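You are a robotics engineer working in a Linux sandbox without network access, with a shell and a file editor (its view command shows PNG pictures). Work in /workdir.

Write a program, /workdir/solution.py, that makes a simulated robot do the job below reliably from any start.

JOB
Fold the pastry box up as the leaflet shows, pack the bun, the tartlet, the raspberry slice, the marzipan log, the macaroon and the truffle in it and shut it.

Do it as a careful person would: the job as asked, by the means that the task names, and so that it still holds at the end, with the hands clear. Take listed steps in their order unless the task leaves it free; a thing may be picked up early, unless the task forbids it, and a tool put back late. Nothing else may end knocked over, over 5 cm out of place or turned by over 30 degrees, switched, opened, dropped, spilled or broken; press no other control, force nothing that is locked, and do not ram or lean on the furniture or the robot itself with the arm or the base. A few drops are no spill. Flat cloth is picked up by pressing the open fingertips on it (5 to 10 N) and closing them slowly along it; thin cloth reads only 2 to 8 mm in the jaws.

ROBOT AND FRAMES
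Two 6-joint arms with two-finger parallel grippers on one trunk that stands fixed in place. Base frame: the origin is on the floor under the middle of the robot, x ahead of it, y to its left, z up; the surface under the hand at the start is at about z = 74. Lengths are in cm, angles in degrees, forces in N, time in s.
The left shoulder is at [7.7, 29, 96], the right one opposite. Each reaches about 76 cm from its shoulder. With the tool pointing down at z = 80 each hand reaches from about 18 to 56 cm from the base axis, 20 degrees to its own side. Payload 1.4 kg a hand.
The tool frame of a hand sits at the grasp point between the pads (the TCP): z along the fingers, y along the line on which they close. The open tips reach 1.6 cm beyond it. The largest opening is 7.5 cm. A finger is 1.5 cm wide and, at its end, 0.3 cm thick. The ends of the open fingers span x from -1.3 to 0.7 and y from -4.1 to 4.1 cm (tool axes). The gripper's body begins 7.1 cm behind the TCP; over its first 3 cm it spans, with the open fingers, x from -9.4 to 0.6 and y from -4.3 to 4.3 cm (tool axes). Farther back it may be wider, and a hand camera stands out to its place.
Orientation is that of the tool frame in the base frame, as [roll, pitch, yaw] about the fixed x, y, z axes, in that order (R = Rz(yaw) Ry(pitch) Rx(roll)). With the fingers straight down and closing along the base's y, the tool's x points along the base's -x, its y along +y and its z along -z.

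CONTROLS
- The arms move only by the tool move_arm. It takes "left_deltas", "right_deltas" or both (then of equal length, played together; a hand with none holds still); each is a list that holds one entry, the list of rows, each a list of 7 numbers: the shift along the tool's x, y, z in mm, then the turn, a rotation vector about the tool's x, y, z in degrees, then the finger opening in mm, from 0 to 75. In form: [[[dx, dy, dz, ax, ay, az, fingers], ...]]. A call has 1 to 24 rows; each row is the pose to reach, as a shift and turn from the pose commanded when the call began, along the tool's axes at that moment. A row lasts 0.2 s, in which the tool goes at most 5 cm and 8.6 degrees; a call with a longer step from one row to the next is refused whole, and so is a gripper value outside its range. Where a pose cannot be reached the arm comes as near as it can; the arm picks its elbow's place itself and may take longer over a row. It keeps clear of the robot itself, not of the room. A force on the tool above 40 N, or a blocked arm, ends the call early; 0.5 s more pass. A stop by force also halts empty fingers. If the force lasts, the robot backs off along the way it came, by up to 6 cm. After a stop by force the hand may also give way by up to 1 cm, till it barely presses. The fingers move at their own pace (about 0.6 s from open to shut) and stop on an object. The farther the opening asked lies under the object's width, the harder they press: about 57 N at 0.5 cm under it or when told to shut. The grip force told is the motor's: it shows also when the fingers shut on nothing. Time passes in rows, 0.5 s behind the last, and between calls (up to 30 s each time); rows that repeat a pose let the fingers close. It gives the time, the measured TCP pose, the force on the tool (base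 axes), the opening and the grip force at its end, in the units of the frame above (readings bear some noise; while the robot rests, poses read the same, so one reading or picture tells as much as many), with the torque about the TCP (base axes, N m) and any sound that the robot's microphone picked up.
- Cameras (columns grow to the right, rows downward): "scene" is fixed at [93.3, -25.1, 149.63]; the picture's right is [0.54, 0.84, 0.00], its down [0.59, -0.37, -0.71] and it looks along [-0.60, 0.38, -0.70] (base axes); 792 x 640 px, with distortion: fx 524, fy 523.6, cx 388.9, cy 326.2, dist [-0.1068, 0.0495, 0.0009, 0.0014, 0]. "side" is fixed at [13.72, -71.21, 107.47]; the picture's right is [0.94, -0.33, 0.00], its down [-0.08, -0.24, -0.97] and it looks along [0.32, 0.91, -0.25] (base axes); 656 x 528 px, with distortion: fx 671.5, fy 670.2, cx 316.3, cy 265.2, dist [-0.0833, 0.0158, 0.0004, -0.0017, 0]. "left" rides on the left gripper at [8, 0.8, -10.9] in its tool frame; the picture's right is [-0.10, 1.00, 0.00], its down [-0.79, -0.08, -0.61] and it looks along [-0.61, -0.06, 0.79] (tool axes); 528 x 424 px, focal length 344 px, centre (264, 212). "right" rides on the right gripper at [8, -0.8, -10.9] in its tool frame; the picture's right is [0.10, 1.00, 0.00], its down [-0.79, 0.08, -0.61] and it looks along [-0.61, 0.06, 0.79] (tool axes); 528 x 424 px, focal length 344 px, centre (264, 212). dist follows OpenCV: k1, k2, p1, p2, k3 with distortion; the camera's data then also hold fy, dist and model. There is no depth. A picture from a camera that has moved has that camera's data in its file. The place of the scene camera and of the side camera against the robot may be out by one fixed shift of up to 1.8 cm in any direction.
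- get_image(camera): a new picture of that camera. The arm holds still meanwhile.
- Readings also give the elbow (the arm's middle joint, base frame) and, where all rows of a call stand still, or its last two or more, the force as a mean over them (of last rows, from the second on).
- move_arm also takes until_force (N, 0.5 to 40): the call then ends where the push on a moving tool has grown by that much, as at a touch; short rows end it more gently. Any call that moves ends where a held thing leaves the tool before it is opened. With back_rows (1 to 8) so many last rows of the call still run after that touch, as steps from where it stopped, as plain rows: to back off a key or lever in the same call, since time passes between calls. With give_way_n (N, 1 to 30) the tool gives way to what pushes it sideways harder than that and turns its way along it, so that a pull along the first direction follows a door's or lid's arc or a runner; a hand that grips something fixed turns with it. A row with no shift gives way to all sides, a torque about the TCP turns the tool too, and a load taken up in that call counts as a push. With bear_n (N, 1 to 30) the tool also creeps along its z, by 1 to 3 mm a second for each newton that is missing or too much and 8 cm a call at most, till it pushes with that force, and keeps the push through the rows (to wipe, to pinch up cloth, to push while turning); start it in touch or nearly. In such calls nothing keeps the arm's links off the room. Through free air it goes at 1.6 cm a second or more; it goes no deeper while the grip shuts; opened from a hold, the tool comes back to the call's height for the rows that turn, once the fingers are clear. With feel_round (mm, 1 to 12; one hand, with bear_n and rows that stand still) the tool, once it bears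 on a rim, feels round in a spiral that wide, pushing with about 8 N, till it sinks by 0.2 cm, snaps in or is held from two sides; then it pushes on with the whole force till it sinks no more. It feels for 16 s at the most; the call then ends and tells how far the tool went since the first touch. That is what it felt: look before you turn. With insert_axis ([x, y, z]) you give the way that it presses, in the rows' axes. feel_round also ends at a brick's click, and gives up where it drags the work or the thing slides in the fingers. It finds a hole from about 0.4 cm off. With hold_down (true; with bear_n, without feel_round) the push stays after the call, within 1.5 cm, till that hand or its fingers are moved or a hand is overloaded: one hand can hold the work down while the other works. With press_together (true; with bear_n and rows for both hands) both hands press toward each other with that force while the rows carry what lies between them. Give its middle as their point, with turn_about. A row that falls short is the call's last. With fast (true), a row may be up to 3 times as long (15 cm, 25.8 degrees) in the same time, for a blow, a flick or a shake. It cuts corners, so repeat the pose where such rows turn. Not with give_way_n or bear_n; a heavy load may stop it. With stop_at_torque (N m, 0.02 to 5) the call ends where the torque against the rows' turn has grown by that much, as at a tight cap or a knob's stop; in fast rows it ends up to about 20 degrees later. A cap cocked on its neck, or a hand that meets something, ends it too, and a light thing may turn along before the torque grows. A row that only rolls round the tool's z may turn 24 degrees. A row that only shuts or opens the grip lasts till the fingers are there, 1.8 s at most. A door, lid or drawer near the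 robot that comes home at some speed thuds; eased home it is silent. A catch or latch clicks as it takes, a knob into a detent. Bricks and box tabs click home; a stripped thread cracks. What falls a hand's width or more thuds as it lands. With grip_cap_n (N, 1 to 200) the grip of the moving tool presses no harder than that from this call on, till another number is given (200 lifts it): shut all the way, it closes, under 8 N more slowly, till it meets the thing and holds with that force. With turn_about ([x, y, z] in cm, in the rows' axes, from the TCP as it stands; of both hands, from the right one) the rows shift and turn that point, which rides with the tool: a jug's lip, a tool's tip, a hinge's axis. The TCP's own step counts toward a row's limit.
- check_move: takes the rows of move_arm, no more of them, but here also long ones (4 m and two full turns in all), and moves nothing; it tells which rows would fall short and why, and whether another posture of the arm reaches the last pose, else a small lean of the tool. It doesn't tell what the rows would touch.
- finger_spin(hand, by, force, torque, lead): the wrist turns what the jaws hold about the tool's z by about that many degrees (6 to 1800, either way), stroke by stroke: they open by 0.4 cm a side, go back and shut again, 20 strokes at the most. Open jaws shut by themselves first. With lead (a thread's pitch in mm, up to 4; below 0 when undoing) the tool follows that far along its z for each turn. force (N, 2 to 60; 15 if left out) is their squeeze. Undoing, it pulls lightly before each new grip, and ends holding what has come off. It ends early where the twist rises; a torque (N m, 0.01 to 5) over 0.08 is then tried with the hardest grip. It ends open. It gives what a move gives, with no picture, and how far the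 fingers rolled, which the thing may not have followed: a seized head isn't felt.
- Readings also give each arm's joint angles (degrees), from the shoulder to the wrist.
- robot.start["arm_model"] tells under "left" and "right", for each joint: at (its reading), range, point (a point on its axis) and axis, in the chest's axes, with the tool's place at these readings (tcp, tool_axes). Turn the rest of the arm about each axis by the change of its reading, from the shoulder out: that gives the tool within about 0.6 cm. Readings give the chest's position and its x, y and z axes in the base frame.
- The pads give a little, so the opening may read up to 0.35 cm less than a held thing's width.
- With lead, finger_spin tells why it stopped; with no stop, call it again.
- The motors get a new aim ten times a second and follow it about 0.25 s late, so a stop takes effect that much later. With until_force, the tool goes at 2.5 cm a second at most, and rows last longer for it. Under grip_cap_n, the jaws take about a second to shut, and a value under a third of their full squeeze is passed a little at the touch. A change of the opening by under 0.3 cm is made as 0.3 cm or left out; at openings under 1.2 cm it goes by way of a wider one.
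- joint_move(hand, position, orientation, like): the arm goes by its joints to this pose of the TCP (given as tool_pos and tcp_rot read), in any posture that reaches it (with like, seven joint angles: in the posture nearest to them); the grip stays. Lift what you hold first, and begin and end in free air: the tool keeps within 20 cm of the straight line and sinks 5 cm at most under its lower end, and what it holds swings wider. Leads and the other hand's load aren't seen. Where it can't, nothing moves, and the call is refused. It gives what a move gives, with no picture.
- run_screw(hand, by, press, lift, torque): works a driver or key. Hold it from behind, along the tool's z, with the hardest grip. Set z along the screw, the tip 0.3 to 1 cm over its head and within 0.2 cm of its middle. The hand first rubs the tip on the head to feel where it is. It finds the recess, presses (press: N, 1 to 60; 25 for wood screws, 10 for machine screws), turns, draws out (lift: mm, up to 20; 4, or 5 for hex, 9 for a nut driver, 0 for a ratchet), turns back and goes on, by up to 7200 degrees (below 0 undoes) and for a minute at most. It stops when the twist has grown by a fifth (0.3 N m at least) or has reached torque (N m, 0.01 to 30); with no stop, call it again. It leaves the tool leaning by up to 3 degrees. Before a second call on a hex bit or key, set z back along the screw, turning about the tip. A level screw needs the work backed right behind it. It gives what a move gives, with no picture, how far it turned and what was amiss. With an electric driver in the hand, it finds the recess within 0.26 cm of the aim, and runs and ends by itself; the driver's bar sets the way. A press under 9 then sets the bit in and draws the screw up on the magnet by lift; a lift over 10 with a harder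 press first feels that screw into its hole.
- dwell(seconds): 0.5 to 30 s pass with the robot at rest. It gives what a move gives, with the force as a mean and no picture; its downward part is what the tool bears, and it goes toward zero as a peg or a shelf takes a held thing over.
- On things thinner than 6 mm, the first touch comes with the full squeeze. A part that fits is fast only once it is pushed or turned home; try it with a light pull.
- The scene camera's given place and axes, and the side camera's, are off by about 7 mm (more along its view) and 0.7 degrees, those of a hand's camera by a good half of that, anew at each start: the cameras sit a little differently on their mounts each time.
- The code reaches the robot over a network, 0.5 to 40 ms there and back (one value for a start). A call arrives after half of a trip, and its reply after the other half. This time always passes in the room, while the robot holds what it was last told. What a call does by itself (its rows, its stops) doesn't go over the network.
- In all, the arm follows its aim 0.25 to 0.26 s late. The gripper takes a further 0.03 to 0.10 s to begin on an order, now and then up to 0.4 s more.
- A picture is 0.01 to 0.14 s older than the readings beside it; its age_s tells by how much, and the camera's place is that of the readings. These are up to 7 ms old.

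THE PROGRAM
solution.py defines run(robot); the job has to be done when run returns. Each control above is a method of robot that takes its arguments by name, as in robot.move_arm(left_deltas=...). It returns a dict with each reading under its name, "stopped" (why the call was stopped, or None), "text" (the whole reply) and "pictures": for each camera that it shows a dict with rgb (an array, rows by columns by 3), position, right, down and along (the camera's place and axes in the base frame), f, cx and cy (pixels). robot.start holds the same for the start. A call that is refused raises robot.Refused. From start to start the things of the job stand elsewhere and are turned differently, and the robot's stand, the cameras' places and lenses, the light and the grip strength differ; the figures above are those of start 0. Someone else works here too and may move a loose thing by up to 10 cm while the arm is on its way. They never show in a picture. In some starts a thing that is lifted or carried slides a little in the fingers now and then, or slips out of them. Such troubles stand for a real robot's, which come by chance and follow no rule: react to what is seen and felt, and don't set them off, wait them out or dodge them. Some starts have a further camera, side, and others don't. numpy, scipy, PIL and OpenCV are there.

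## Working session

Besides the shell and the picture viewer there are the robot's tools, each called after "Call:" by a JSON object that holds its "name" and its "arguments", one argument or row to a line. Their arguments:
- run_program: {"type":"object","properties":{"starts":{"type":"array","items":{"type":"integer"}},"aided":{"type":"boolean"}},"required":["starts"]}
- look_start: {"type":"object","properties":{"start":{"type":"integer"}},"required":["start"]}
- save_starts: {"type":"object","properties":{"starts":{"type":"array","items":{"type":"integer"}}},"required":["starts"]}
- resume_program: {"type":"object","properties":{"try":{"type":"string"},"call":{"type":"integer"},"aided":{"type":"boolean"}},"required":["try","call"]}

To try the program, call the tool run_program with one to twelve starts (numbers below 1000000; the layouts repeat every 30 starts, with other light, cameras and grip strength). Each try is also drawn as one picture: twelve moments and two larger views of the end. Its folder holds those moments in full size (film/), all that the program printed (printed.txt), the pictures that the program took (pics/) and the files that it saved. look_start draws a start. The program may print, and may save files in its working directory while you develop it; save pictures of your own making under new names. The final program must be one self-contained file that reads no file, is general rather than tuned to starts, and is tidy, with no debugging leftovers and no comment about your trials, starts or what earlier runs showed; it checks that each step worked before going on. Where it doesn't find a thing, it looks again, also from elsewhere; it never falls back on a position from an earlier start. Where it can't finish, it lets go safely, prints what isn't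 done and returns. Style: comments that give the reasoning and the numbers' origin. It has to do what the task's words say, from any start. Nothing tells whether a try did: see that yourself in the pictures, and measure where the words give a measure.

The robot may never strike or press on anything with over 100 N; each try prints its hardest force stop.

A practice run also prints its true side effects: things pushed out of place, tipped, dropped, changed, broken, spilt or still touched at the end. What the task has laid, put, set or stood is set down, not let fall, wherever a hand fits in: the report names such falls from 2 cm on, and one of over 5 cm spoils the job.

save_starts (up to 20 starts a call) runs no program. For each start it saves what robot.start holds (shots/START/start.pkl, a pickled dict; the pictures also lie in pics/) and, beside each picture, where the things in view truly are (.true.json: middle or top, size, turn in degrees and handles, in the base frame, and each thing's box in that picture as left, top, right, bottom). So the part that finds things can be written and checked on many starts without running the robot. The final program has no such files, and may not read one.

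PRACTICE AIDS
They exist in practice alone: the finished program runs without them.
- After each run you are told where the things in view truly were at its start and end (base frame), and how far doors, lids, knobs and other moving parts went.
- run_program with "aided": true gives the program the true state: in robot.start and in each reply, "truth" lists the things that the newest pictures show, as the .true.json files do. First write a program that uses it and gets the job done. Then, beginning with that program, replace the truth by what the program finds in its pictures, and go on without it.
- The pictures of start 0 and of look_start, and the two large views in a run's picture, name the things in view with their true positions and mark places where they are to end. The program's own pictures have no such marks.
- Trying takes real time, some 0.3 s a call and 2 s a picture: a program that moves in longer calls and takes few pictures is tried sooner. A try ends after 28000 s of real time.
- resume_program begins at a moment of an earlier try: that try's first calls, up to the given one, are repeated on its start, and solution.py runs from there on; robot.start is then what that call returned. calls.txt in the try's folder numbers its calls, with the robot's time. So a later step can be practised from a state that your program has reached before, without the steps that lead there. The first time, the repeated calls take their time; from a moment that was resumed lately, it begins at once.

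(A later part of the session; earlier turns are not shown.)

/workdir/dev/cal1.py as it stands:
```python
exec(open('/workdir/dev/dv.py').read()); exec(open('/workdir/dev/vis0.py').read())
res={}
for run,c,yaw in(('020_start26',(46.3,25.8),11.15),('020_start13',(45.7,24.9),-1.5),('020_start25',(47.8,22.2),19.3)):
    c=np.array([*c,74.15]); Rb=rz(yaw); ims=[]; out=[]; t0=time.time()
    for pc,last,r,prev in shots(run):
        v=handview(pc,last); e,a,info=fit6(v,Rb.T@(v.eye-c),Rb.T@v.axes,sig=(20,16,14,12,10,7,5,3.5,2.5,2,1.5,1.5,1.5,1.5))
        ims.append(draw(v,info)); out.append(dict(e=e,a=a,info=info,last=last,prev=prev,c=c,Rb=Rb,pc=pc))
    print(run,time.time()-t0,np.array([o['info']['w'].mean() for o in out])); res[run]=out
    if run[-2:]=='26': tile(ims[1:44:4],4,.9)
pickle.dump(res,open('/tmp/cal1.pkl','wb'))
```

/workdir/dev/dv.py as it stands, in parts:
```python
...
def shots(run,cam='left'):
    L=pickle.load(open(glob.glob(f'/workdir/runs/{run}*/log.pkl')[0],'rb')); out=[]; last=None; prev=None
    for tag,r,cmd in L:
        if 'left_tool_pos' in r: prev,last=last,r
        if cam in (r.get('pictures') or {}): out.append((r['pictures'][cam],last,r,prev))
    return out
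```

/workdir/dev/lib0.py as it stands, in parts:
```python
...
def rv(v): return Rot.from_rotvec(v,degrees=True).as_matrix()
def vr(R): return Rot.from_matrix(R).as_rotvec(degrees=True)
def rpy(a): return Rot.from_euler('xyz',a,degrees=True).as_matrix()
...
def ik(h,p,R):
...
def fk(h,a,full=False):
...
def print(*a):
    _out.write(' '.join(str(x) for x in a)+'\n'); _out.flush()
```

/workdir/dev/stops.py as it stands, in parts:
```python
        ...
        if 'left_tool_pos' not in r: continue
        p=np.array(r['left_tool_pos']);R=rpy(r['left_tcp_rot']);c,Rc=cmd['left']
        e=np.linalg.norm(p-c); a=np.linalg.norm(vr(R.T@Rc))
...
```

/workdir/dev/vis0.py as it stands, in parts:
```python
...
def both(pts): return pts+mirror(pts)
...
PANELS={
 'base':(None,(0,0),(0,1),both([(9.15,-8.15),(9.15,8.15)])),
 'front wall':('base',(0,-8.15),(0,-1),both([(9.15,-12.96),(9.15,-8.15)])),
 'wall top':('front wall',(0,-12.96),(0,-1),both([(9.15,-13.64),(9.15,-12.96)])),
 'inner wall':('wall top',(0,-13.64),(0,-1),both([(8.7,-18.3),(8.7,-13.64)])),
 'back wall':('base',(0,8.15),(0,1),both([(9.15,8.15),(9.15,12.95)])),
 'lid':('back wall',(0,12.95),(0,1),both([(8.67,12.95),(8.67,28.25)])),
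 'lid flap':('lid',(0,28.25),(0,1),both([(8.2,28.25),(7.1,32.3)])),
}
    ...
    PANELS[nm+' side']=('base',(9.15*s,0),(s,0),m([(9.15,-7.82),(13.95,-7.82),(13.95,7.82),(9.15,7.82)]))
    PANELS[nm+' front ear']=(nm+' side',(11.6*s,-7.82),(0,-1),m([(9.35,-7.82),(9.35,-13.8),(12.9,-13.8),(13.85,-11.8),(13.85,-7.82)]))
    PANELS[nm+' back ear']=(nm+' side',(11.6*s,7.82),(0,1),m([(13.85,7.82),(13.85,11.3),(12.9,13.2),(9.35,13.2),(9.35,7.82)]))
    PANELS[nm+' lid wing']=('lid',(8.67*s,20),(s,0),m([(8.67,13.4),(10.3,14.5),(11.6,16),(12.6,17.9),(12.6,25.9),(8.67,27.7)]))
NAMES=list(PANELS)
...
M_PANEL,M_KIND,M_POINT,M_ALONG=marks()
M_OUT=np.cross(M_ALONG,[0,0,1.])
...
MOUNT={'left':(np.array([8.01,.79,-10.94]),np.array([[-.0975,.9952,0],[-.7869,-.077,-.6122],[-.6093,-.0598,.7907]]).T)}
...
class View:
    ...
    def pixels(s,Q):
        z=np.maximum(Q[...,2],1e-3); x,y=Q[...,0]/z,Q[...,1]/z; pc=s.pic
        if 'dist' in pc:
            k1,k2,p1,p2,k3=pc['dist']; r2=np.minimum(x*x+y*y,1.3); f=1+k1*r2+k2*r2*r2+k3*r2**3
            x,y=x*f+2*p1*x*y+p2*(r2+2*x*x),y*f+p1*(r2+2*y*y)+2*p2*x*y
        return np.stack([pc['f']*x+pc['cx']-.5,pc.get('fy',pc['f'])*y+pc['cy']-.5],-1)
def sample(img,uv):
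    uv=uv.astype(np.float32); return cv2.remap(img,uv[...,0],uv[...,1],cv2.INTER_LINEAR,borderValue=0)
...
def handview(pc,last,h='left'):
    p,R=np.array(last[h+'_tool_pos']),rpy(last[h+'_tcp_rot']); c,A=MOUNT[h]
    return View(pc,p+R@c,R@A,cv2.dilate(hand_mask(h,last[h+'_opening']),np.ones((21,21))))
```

View /tmp/m.png

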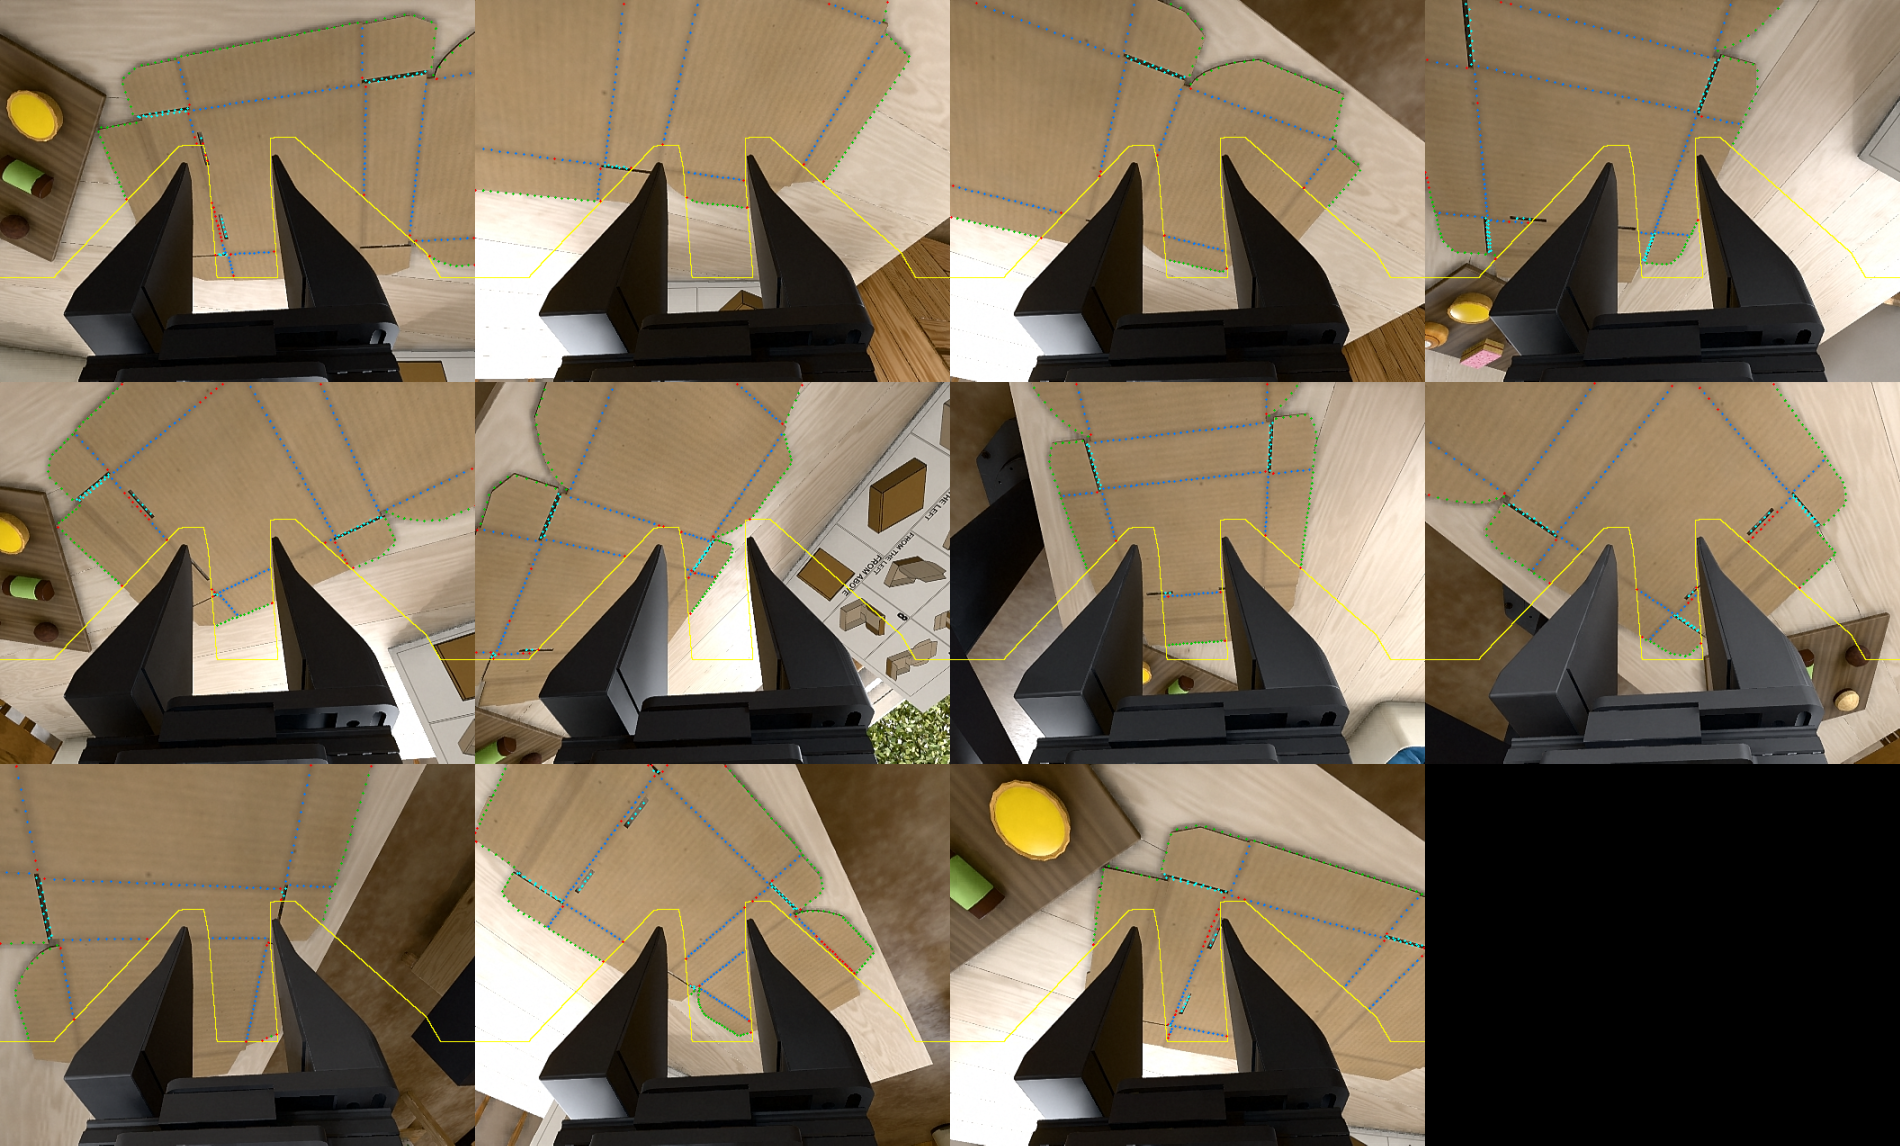

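```bash
cd /workdir; python - <<'E'
exec(open('/workdir/dev/dv.py').read()); exec(open('/workdir/dev/vis0.py').read())
res=pickle.load(open('/tmp/cal1.pkl','rb'))
S=30; xs=np.arange(0,15,1/S)+.5/S; ys=np.arange(33.5,-19.5,-1/S)-.5/S
acc=0;cnt=0
for run,out in res.items():
  for o in out:
    v=handview(o['pc'],o['last'])
    for sx in(1,-1):
        g=np.stack([*np.meshgrid(xs*sx,ys),np.full((len(ys),len(xs)),.08)],-1); Q=(g-o['e'])@o['a']; uv=v.pixels(Q)
        d=g-o['e']; w=sample(v.free,uv)*(Q[...,2]>1)*(d[...,2]**2/(d*d).sum(-1))**3/(Q[...,2]**2)
        im=v.rgb.astype(np.float32); acc=acc+sample(im,uv)*w[...,None]; cnt=cnt+w
im=np.clip((acc/cnt[...,None]-40)*1.35,0,255).astype(np.uint8); im=np.ascontiguousarray(im)
for n,(_,_,_,poly) in PANELS.items():
    for x,y in poly: cv2.circle(im,(int(x*S),int((33.5-y)*S)),2,(255,0,0),-1)
for y in range(-19,34):
    for x in range(15): cv2.circle(im,(x*S,int((33.5-y)*S)),1,(0,0,255),-1)
    cv2.putText(im,str(y),(0,int((33.5-y)*S)+4),0,.4,(0,0,0))
h=len(im)//2; cv2.imwrite('/tmp/m.png',cv2.resize(np.hstack([im[:h],im[h:2*h]]),None,fx=1.5,fy=1.5)[...,::-1])
# residual per edge
D={}
for run,out in res.items():
  for o in out:
    f=o['info']
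    for i,mu,w,sc,k in zip(f['i'],f['mu'],f['w'],f['scale'],f['kind']):
        if w>.4: D.setdefault((NAMES[M_PANEL[i]].replace('left ','').replace('right ',''),k,tuple(np.round([M_OUT[i][0]*np.sign(M_POINT[i][0]),M_OUT[i][1]],2)+0)),[]).append(mu/sc)
for k,v in sorted(D.items()): print(k[0],k[1],np.array(k[2]),len(v),'%.3f %.3f'%(np.mean(v),np.std(v)))
E
```

```text
back ear 0 [-1.  0.] 10 0.010 0.068
back ear 0 [0. 1.] 613 0.073 0.042
back ear 0 [0.89 0.45] 348 -0.075 0.027
back ear 0 [1. 0.] 605 -0.073 0.026
back ear 1 [ 0. -1.] 876 0.008 0.062
back ear 2 [-1.  0.] 1235 -0.014 0.040
back ear 2 [0. 1.] 1 0.219 0.000
back wall 1 [ 0. -1.] 2721 0.002 0.041
back wall 2 [1. 0.] 1088 0.073 0.051
base 2 [ 0. -1.] 665 -0.004 0.064
front ear 0 [-1.  0.] 2 -0.186 0.010
front ear 0 [ 0. -1.] 370 0.017 0.035
front ear 0 [ 0.9  -0.43] 217 -0.073 0.035
front ear 0 [1. 0.] 516 -0.072 0.034
front ear 1 [0. 1.] 682 0.007 0.057
front ear 2 [-1.  0.] 904 -0.033 0.043
front wall 1 [0. 1.] 1173 0.005 0.077
front wall 2 [1. 0.] 811 0.143 0.040
inner wall 0 [ 0. -1.] 1170 0.016 0.088
inner wall 0 [1. 0.] 537 0.000 0.073
lid 1 [ 0. -1.] 2417 -0.024 0.042
lid flap 0 [0. 1.] 643 -0.044 0.024
lid flap 0 [0.97 0.26] 365 -0.029 0.042
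lid flap 1 [ 0. -1.] 793 -0.063 0.052
lid wing 0 [0.42 0.91] 478 0.009 0.052
lid wing 0 [ 0.56 -0.83] 314 0.102 0.058
lid wing 0 [ 0.76 -0.65] 337 0.090 0.043
lid wing 0 [ 0.88 -0.47] 317 0.028 0.034
lid wing 0 [1. 0.] 987 0.036 0.037
lid wing 1 [-1.  0.] 2266 0.002 0.063
lid wing 2 [ 0.56 -0.83] 20 0.048 0.067
side 0 [1. 0.] 3014 -0.005 0.025
side 1 [-1.  0.] 3700 0.005 0.050
wall top 2 [1. 0.] 84 0.068 0.076
```

View /tmp/m.png

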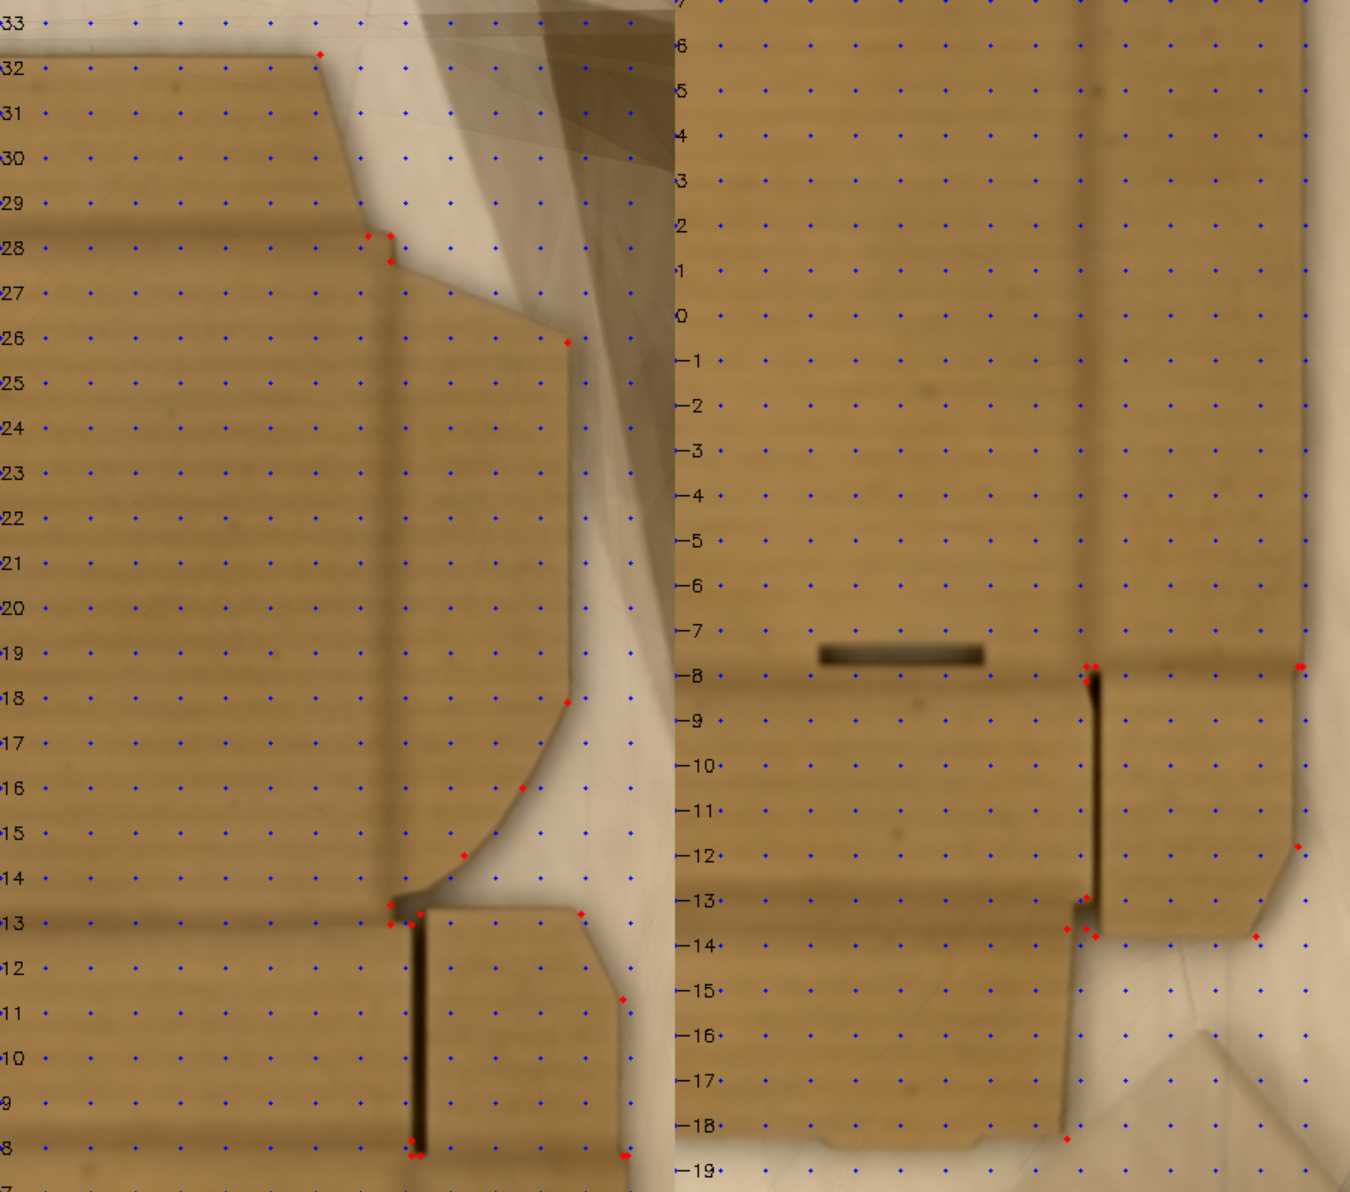

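```bash
cd /workdir; python - <<'E'
s=open('dev/vis0.py').read()
for a,b in [("both([(9.15,-12.96),(9.15,-8.15)])","both([(9.27,-12.96),(9.27,-8.15)])"),("both([(9.15,-13.64),(9.15,-12.96)])","both([(8.85,-13.64),(8.85,-12.96)])"),
("both([(8.7,-18.3),(8.7,-13.64)])","both([(8.6,-18.33),(8.85,-13.64)])"),("(8.67,28.25)","(8.67,28.3)"),("(0,28.25),(0,1),both([(8.2,28.25),(7.1,32.3)])","(0,28.3),(0,1),both([(8.15,28.3),(7.07,32.27)])"),
("[(9.35,-7.82),(9.35,-13.8),(12.9,-13.8),(13.85,-11.8),(13.85,-7.82)]","[(9.45,-7.82),(9.45,-13.82),(12.8,-13.82),(13.77,-11.8),(13.77,-7.82)]"),
("[(13.85,7.82),(13.85,11.3),(12.9,13.2),(9.35,13.2),(9.35,7.82)]","[(13.77,7.82),(13.77,11.3),(12.8,13.32),(9.45,13.32),(9.45,7.82)]"),
("[(8.67,13.4),(10.3,14.5),(11.6,16),(12.6,17.9),(12.6,25.9),(8.67,27.7)]","[(8.67,13.6),(9.5,13.75),(10.4,14.5),(11.65,15.95),(12.63,17.9),(12.63,25.95),(8.67,27.65)]"),("-7.5)","-7.53)")]:
    assert a in s,a; s=s.replace(a,b)
open('dev/vis0.py','w').write(s)
E
python dev/cal1.py | cut -c1-40 | grep start
cat > dev/cal2.py <<'E'
exec(open('/workdir/dev/dv.py').read()); exec(open('/workdir/dev/vis0.py').read())
from scipy.optimize import least_squares
import matplotlib; matplotlib.use('Agg'); import matplotlib.pyplot as plt
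res=pickle.load(open('/tmp/cal1.pkl','rb')); h='left'
c0,A0=MOUNT[h]
fig,axs=plt.subplots(3,6,figsize=(19,9))
for row,(run,out) in enumerate(res.items()):
    Q=np.array([ik(h,o['last']['left_tool_pos'],rpy(o['last']['left_tcp_rot']))[0] for o in out])
    Qp=np.array([ik(h,o['prev']['left_tool_pos'],rpy(o['prev']['left_tcp_rot']))[0] for o in out])
    E=np.array([o['c']+o['Rb']@o['e'] for o in out]); A=np.array([o['Rb']@o['a'] for o in out])
    def err(dq,m):
        r=[]
        for q,d,e,a in zip(Q,dq,E,A):
            p,R=fk(h,q+d); Rt=a@(rv(m[3:])@A0).T; pt=e-Rt@(c0+m[:3])
            r.append([*(pt+Rt[:,2]*5-p-R[:,2]*5),*vr(Rt@R.T)])
        return np.array(r)
    W=np.array([1,1,1,.3,.3,.3])
    print(run,'raw rms',np.sqrt((err(Q*0,np.zeros(6))**2).mean(0)),'fit sd',np.median([o['info']['sd'] for o in out],0))
    f=least_squares(lambda x:np.r_[(err(Q*0+x[:6],x[6:])*W).ravel()/.15,x[:6]/3,x[6:9]/.4,x[9:]/.4],np.zeros(12)); x=f.x
    print(' offsets',x[:6],'mount',x[6:],'rms',np.sqrt((err(Q*0+x[:6],x[6:])**2).mean(0)))
    m=x[6:]; DQ=[]
    for q,e,a in zip(Q,E,A):
        Rt=a@(rv(m[3:])@A0).T; DQ.append(ik(h,e-Rt@(c0+m[:3]),Rt)[0]-q)
    DQ=np.array(DQ)
    for j in range(6): axs[row,j].scatter(Q[:,j],DQ[:,j],c=np.sign(Q-Qp)[:,j],cmap='bwr'); axs[row,j].grid()
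plt.tight_layout(); plt.savefig('/tmp/m.png',dpi=90)
E
python dev/cal2.py
```

```text
020_start26 3.946638584136963 [0.65 0.64
020_start13 3.9778616428375244 [0.64 0.6
020_start25 3.9798858165740967 [0.68 0.6Traceback (most recent call last):
  File "/workdir/dev/cal2.py", line 3, in <module>
    import matplotlib; matplotlib.use('Agg'); import matplotlib.pyplot as plt
    ^^^^^^^^^^^^^^^^^
ModuleNotFoundError: No module named 'matplotlib'
```

```bash
cd /workdir; cat >> dev/dv.py <<'E'
def scatter(x,y,c=None,title='',W=310,H=260,yr=None):
    im=np.full((H,W,3),255,np.uint8); x=np.array(x,float); y=np.array(y,float)
    lo,hi=yr or (y.min()-.1,y.max()+.1); X=lambda v:int(10+(v-x.min())/(np.ptp(x)+1e-9)*(W-20)); Y=lambda v:int(H-10-(v-lo)/(hi-lo)*(H-30))
    st=10**np.floor(np.log10((hi-lo)/2))
    for g in np.arange(np.ceil(lo/st),hi/st)*st: cv2.line(im,(0,Y(g)),(W,Y(g)),(220,220,220)); cv2.putText(im,'%g'%round(g,3),(0,Y(g)),0,.35,(0,0,0))
    for k in range(len(x)): cv2.circle(im,(X(x[k]),Y(y[k])),3,(0,0,0) if c is None else ((255,0,0) if c[k]>0 else (0,0,255)),-1)
    cv2.putText(im,f'{title} x {x.min():.1f}..{x.max():.1f}',(30,12),0,.45,(0,100,0)); cv2.rectangle(im,(0,0),(W-1,H-1),(0,0,0)); return im
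E
sed -i '/matplotlib/d; s/^fig,axs.*/ims=[]/; s/for j in range(6): axs.*/for j in range(6): ims.append(scatter(Q[:,j],DQ[:,j],np.sign(Q-Qp)[:,j],f"j{j+1}"))/; s/^plt.tight.*/tile(ims,6)/' dev/cal2.py; python dev/cal2.py
```

```text
020_start26 raw rms [0.41 0.35 0.12 0.84 0.54 2.33] fit sd [0.13 0.1  0.08 0.31 0.41 0.17]
 offsets [-0.6  -0.34  0.64 -0.45  0.9  -1.82] mount [ 0.19  0.37 -0.05  0.36  0.12 -0.04] rms [0.12 0.12 0.06 0.28 0.26 0.22]
020_start13 raw rms [0.65 0.67 0.32 1.44 4.01 2.1 ] fit sd [0.13 0.1  0.09 0.29 0.43 0.17]
 offsets [ 0.24  3.19 -3.54  4.23 -0.71 -2.41] mount [ 0.02  0.51 -0.34  0.23  0.08 -0.07] rms [0.25 0.45 0.3  0.32 0.34 0.19]
020_start25 raw rms [0.22 0.29 0.16 1.41 0.87 5.55] fit sd [0.13 0.1  0.09 0.3  0.41 0.18]
 offsets [ 0.65 -0.41  0.94 -1.11 -1.    4.81] mount [ 0.33  0.41 -0.08 -0.12 -0.02 -0.17] rms [0.15 0.14 0.13 0.4  0.32 0.28]
```

View /tmp/m.png

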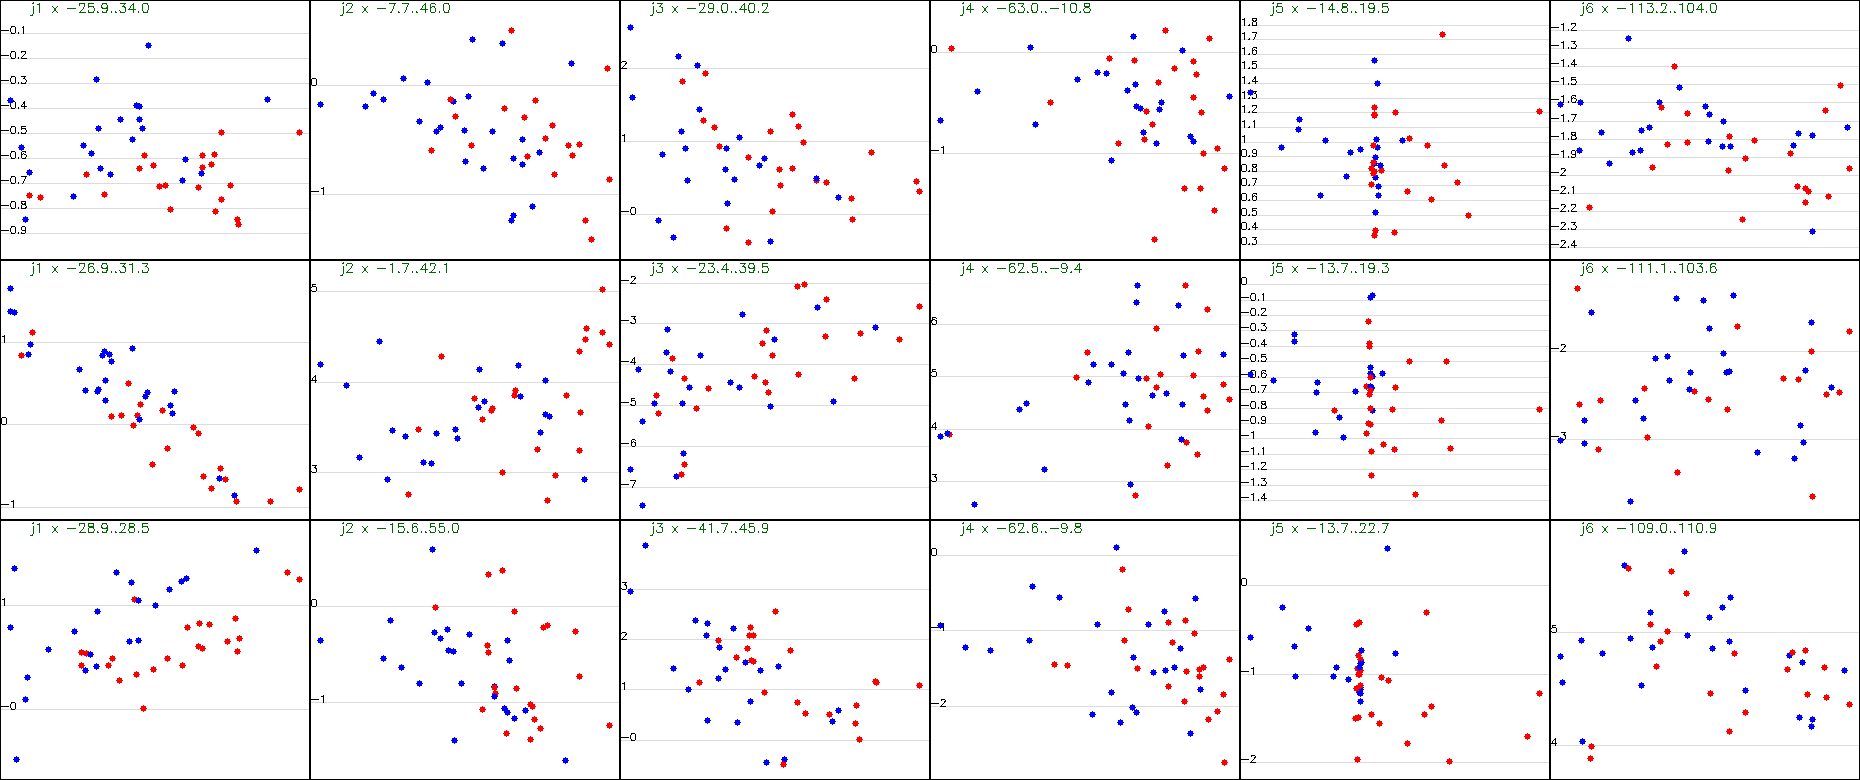

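```bash
cd /workdir; cat > dev/cal3.py <<'E'
exec(open('/workdir/dev/dv.py').read()); exec(open('/workdir/dev/vis0.py').read())
from scipy.optimize import least_squares
res=pickle.load(open('/tmp/cal1.pkl','rb')); h='left'
c0,A0=MOUNT[h]
def grav(q):
    t,R,ax,pt=fk(h,q,True); m=[(pt[1]+pt[2])/2,(pt[2]+pt[3])/2,pt[4]+R[:,2]*5]; w=[14,10,9]
    tq=np.zeros(6)
    for j,k0 in((1,0),(2,1),(3,2),(4,2)):
        for k in range(k0,3): tq[j]+=np.cross(ax[j],m[k]-pt[j])[2]*-w[k]/100
    return tq
for run,out in res.items():
    Q=np.array([ik(h,o['last']['left_tool_pos'],rpy(o['last']['left_tcp_rot']))[0] for o in out])
    Qp=np.array([ik(h,o['prev']['left_tool_pos'],rpy(o['prev']['left_tcp_rot']))[0] for o in out]); SGN=np.sign(Q-Qp); GR=np.array([grav(q) for q in Q])
    E=np.array([o['c']+o['Rb']@o['e'] for o in out]); A=np.array([o['Rb']@o['a'] for o in out])
    B={'off':(6,3),'mt':(3,.4),'mr':(3,.4),'bt':(3,1.5),'br':(2,.5),'bl':(6,.3),'gr':(6,.3),'sc':(6,.03)}
    def unpack(x,keys):
        d={k:np.zeros(n) for k,(n,_) in B.items()}; i=0
        for k in keys: d[k]=x[i:i+B[k][0]]*B[k][1]; i+=B[k][0]
        return d
    def err(d):
        r=[]; DQ=d['off']+SGN*d['bl']+GR*d['gr']+(Q-Q.mean(0))*d['sc']; Rb=rv([*d['br'],0]); o=np.array([6,30,96]); Am=(rv(d['mr'])@A0).T
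        for q,e,a in zip(Q+DQ,E,A):
            p,R=fk(h,q); p=o+Rb@(p-o)+d['bt']; R=Rb@R; Rt=a@Am; pt=e-Rt@(c0+d['mt'])
            r.append([*(pt+Rt[:,2]*10-p-R[:,2]*10),*vr(Rt@R.T)])
        return np.array(r)
    W=np.array([1,1,1,.3,.3,.3]); print(run)
    for keys in(['off','mt','mr','bt'],['off','mt','mr','bt','bl'],['off','mt','mr','bt','bl','gr'],['off','mt','mr','bt','bl','gr','br','sc']):
        f=least_squares(lambda x:np.r_[(err(unpack(x,keys))*W).ravel()/.07,x],np.zeros(sum(B[k][0] for k in keys)),max_nfev=5); d=unpack(f.x,keys)
        print(' rms',np.sqrt((err(d)**2).mean(0)),'|',*[f'{k} {d[k]}' for k in keys])
E
python dev/cal3.py
```

```text
020_start26
 rms [0.1  0.1  0.08 0.27 0.28 0.22] | off [-0.29 -0.69  0.86 -0.27  0.93 -2.13] mt [ 0.22  0.4  -0.22] mr [ 0.4   0.08 -0.04] bt [ 0.21 -0.24 -0.29]
 rms [0.09 0.07 0.07 0.26 0.26 0.14] | off [-0.19 -0.6   0.54 -0.07  0.91 -2.23] mt [ 0.21  0.4  -0.24] mr [ 0.39  0.1  -0.04] bt [ 0.12 -0.29 -0.39] bl [-0.14 -0.01 -0.04 -0.05 -0.06 -0.07]
 rms [0.08 0.06 0.06 0.27 0.27 0.14] | off [-0.19 -1.35  0.59  0.11  0.9  -2.23] mt [ 0.21  0.4  -0.15] mr [ 0.37  0.12 -0.04] bt [ 0.2  -0.29 -0.43] bl [-0.13 -0.03 -0.03 -0.05 -0.07 -0.07] gr [ 0.    0.08 -0.    0.44 -0.02  0.  ]
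 rms [0.07 0.04 0.05 0.16 0.21 0.14] | off [-0.26  0.75 -0.51  0.39  0.99 -2.16] mt [ 0.18  0.39 -0.19] mr [ 0.36  0.19 -0.04] bt [-0.2  -0.27 -0.5 ] bl [-0.11 -0.03 -0.02 -0.05 -0.05 -0.05] gr [-0.    0.02  0.    0.19  0.01 -0.  ] br [-0.06 -0.99] sc [-0.01 -0.   -0.   -0.01 -0.01 -0.  ]
020_start13
 rms [0.09 0.09 0.1  0.25 0.29 0.18] | off [ 0.11 -0.38  0.56  4.1  -0.66 -2.31] mt [ 0.24  0.52 -0.5 ] mr [ 0.25 -0.12 -0.08] bt [ 1.92 -0.   -0.69]
 rms [0.07 0.07 0.08 0.22 0.27 0.11] | off [ 0.15 -0.15  0.18  4.23 -0.65 -2.36] mt [ 0.22  0.52 -0.36] mr [ 0.26 -0.12 -0.08] bt [ 1.78 -0.02 -0.58] bl [-0.13 -0.07 -0.02 -0.08 -0.08 -0.06]
 rms [0.06 0.06 0.08 0.22 0.27 0.11] | off [ 0.15 -0.87  0.35  4.4  -0.66 -2.36] mt [ 0.21  0.52 -0.31] mr [ 0.24 -0.11 -0.08] bt [ 1.86 -0.02 -0.66] bl [-0.12 -0.08 -0.01 -0.07 -0.08 -0.06] gr [-0.    0.07 -0.03  0.39  0.05  0.  ]
 rms [0.06 0.06 0.06 0.15 0.26 0.11] | off [ 0.21  1.22 -1.03  4.94 -0.86 -2.4 ] mt [ 0.19  0.52 -0.31] mr [ 0.24 -0.05 -0.06] bt [ 1.64 -0.01 -0.85] bl [-0.1  -0.06  0.01 -0.04 -0.06 -0.06] gr [-0.   -0.1   0.11 -0.11  0.01  0.  ] br [ 0.2  -0.72] sc [-0.    0.01 -0.   -0.01 -0.01 -0.  ]
020_start25
 rms [0.1  0.12 0.12 0.41 0.32 0.28] | off [ 0.21 -0.16  0.34 -0.81 -1.04  5.23] mt [ 0.31  0.37 -0.17] mr [-0.16  0.   -0.19] bt [-0.15  0.35 -0.19]
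 rms [0.09 0.08 0.11 0.38 0.28 0.17] | off [ 0.27  0.11 -0.12 -0.66 -1.04  5.19] mt [ 0.27  0.37 -0.34] mr [-0.16  0.03 -0.18] bt [-0.32  0.33 -0.39] bl [-0.2  -0.06 -0.07 -0.02 -0.07 -0.1 ]
 rms [0.08 0.08 0.1  0.37 0.28 0.17] | off [ 0.31 -0.43 -0.61 -0.69 -1.04  5.15] mt [ 0.27  0.37 -0.14] mr [-0.17  0.04 -0.17] bt [-0.26  0.3  -0.23] bl [-0.18 -0.06 -0.05 -0.02 -0.08 -0.11] gr [-0.    0.05  0.2   0.4   0.47  0.  ]
 rms [0.08 0.07 0.08 0.23 0.26 0.16] | off [ 0.3   1.18 -1.08 -0.42 -1.26  5.19] mt [0.24 0.36 0.13] mr [-0.16  0.11 -0.17] bt [-0.48  0.35 -0.06] bl [-0.17 -0.05 -0.03 -0.02 -0.05 -0.1 ] gr [ 0.    0.04  0.15  0.12  0.02 -0.  ] br [ 0.2  -1.25] sc [ 0.   -0.01 -0.01 -0.01 -0.03 -0.  ]
```

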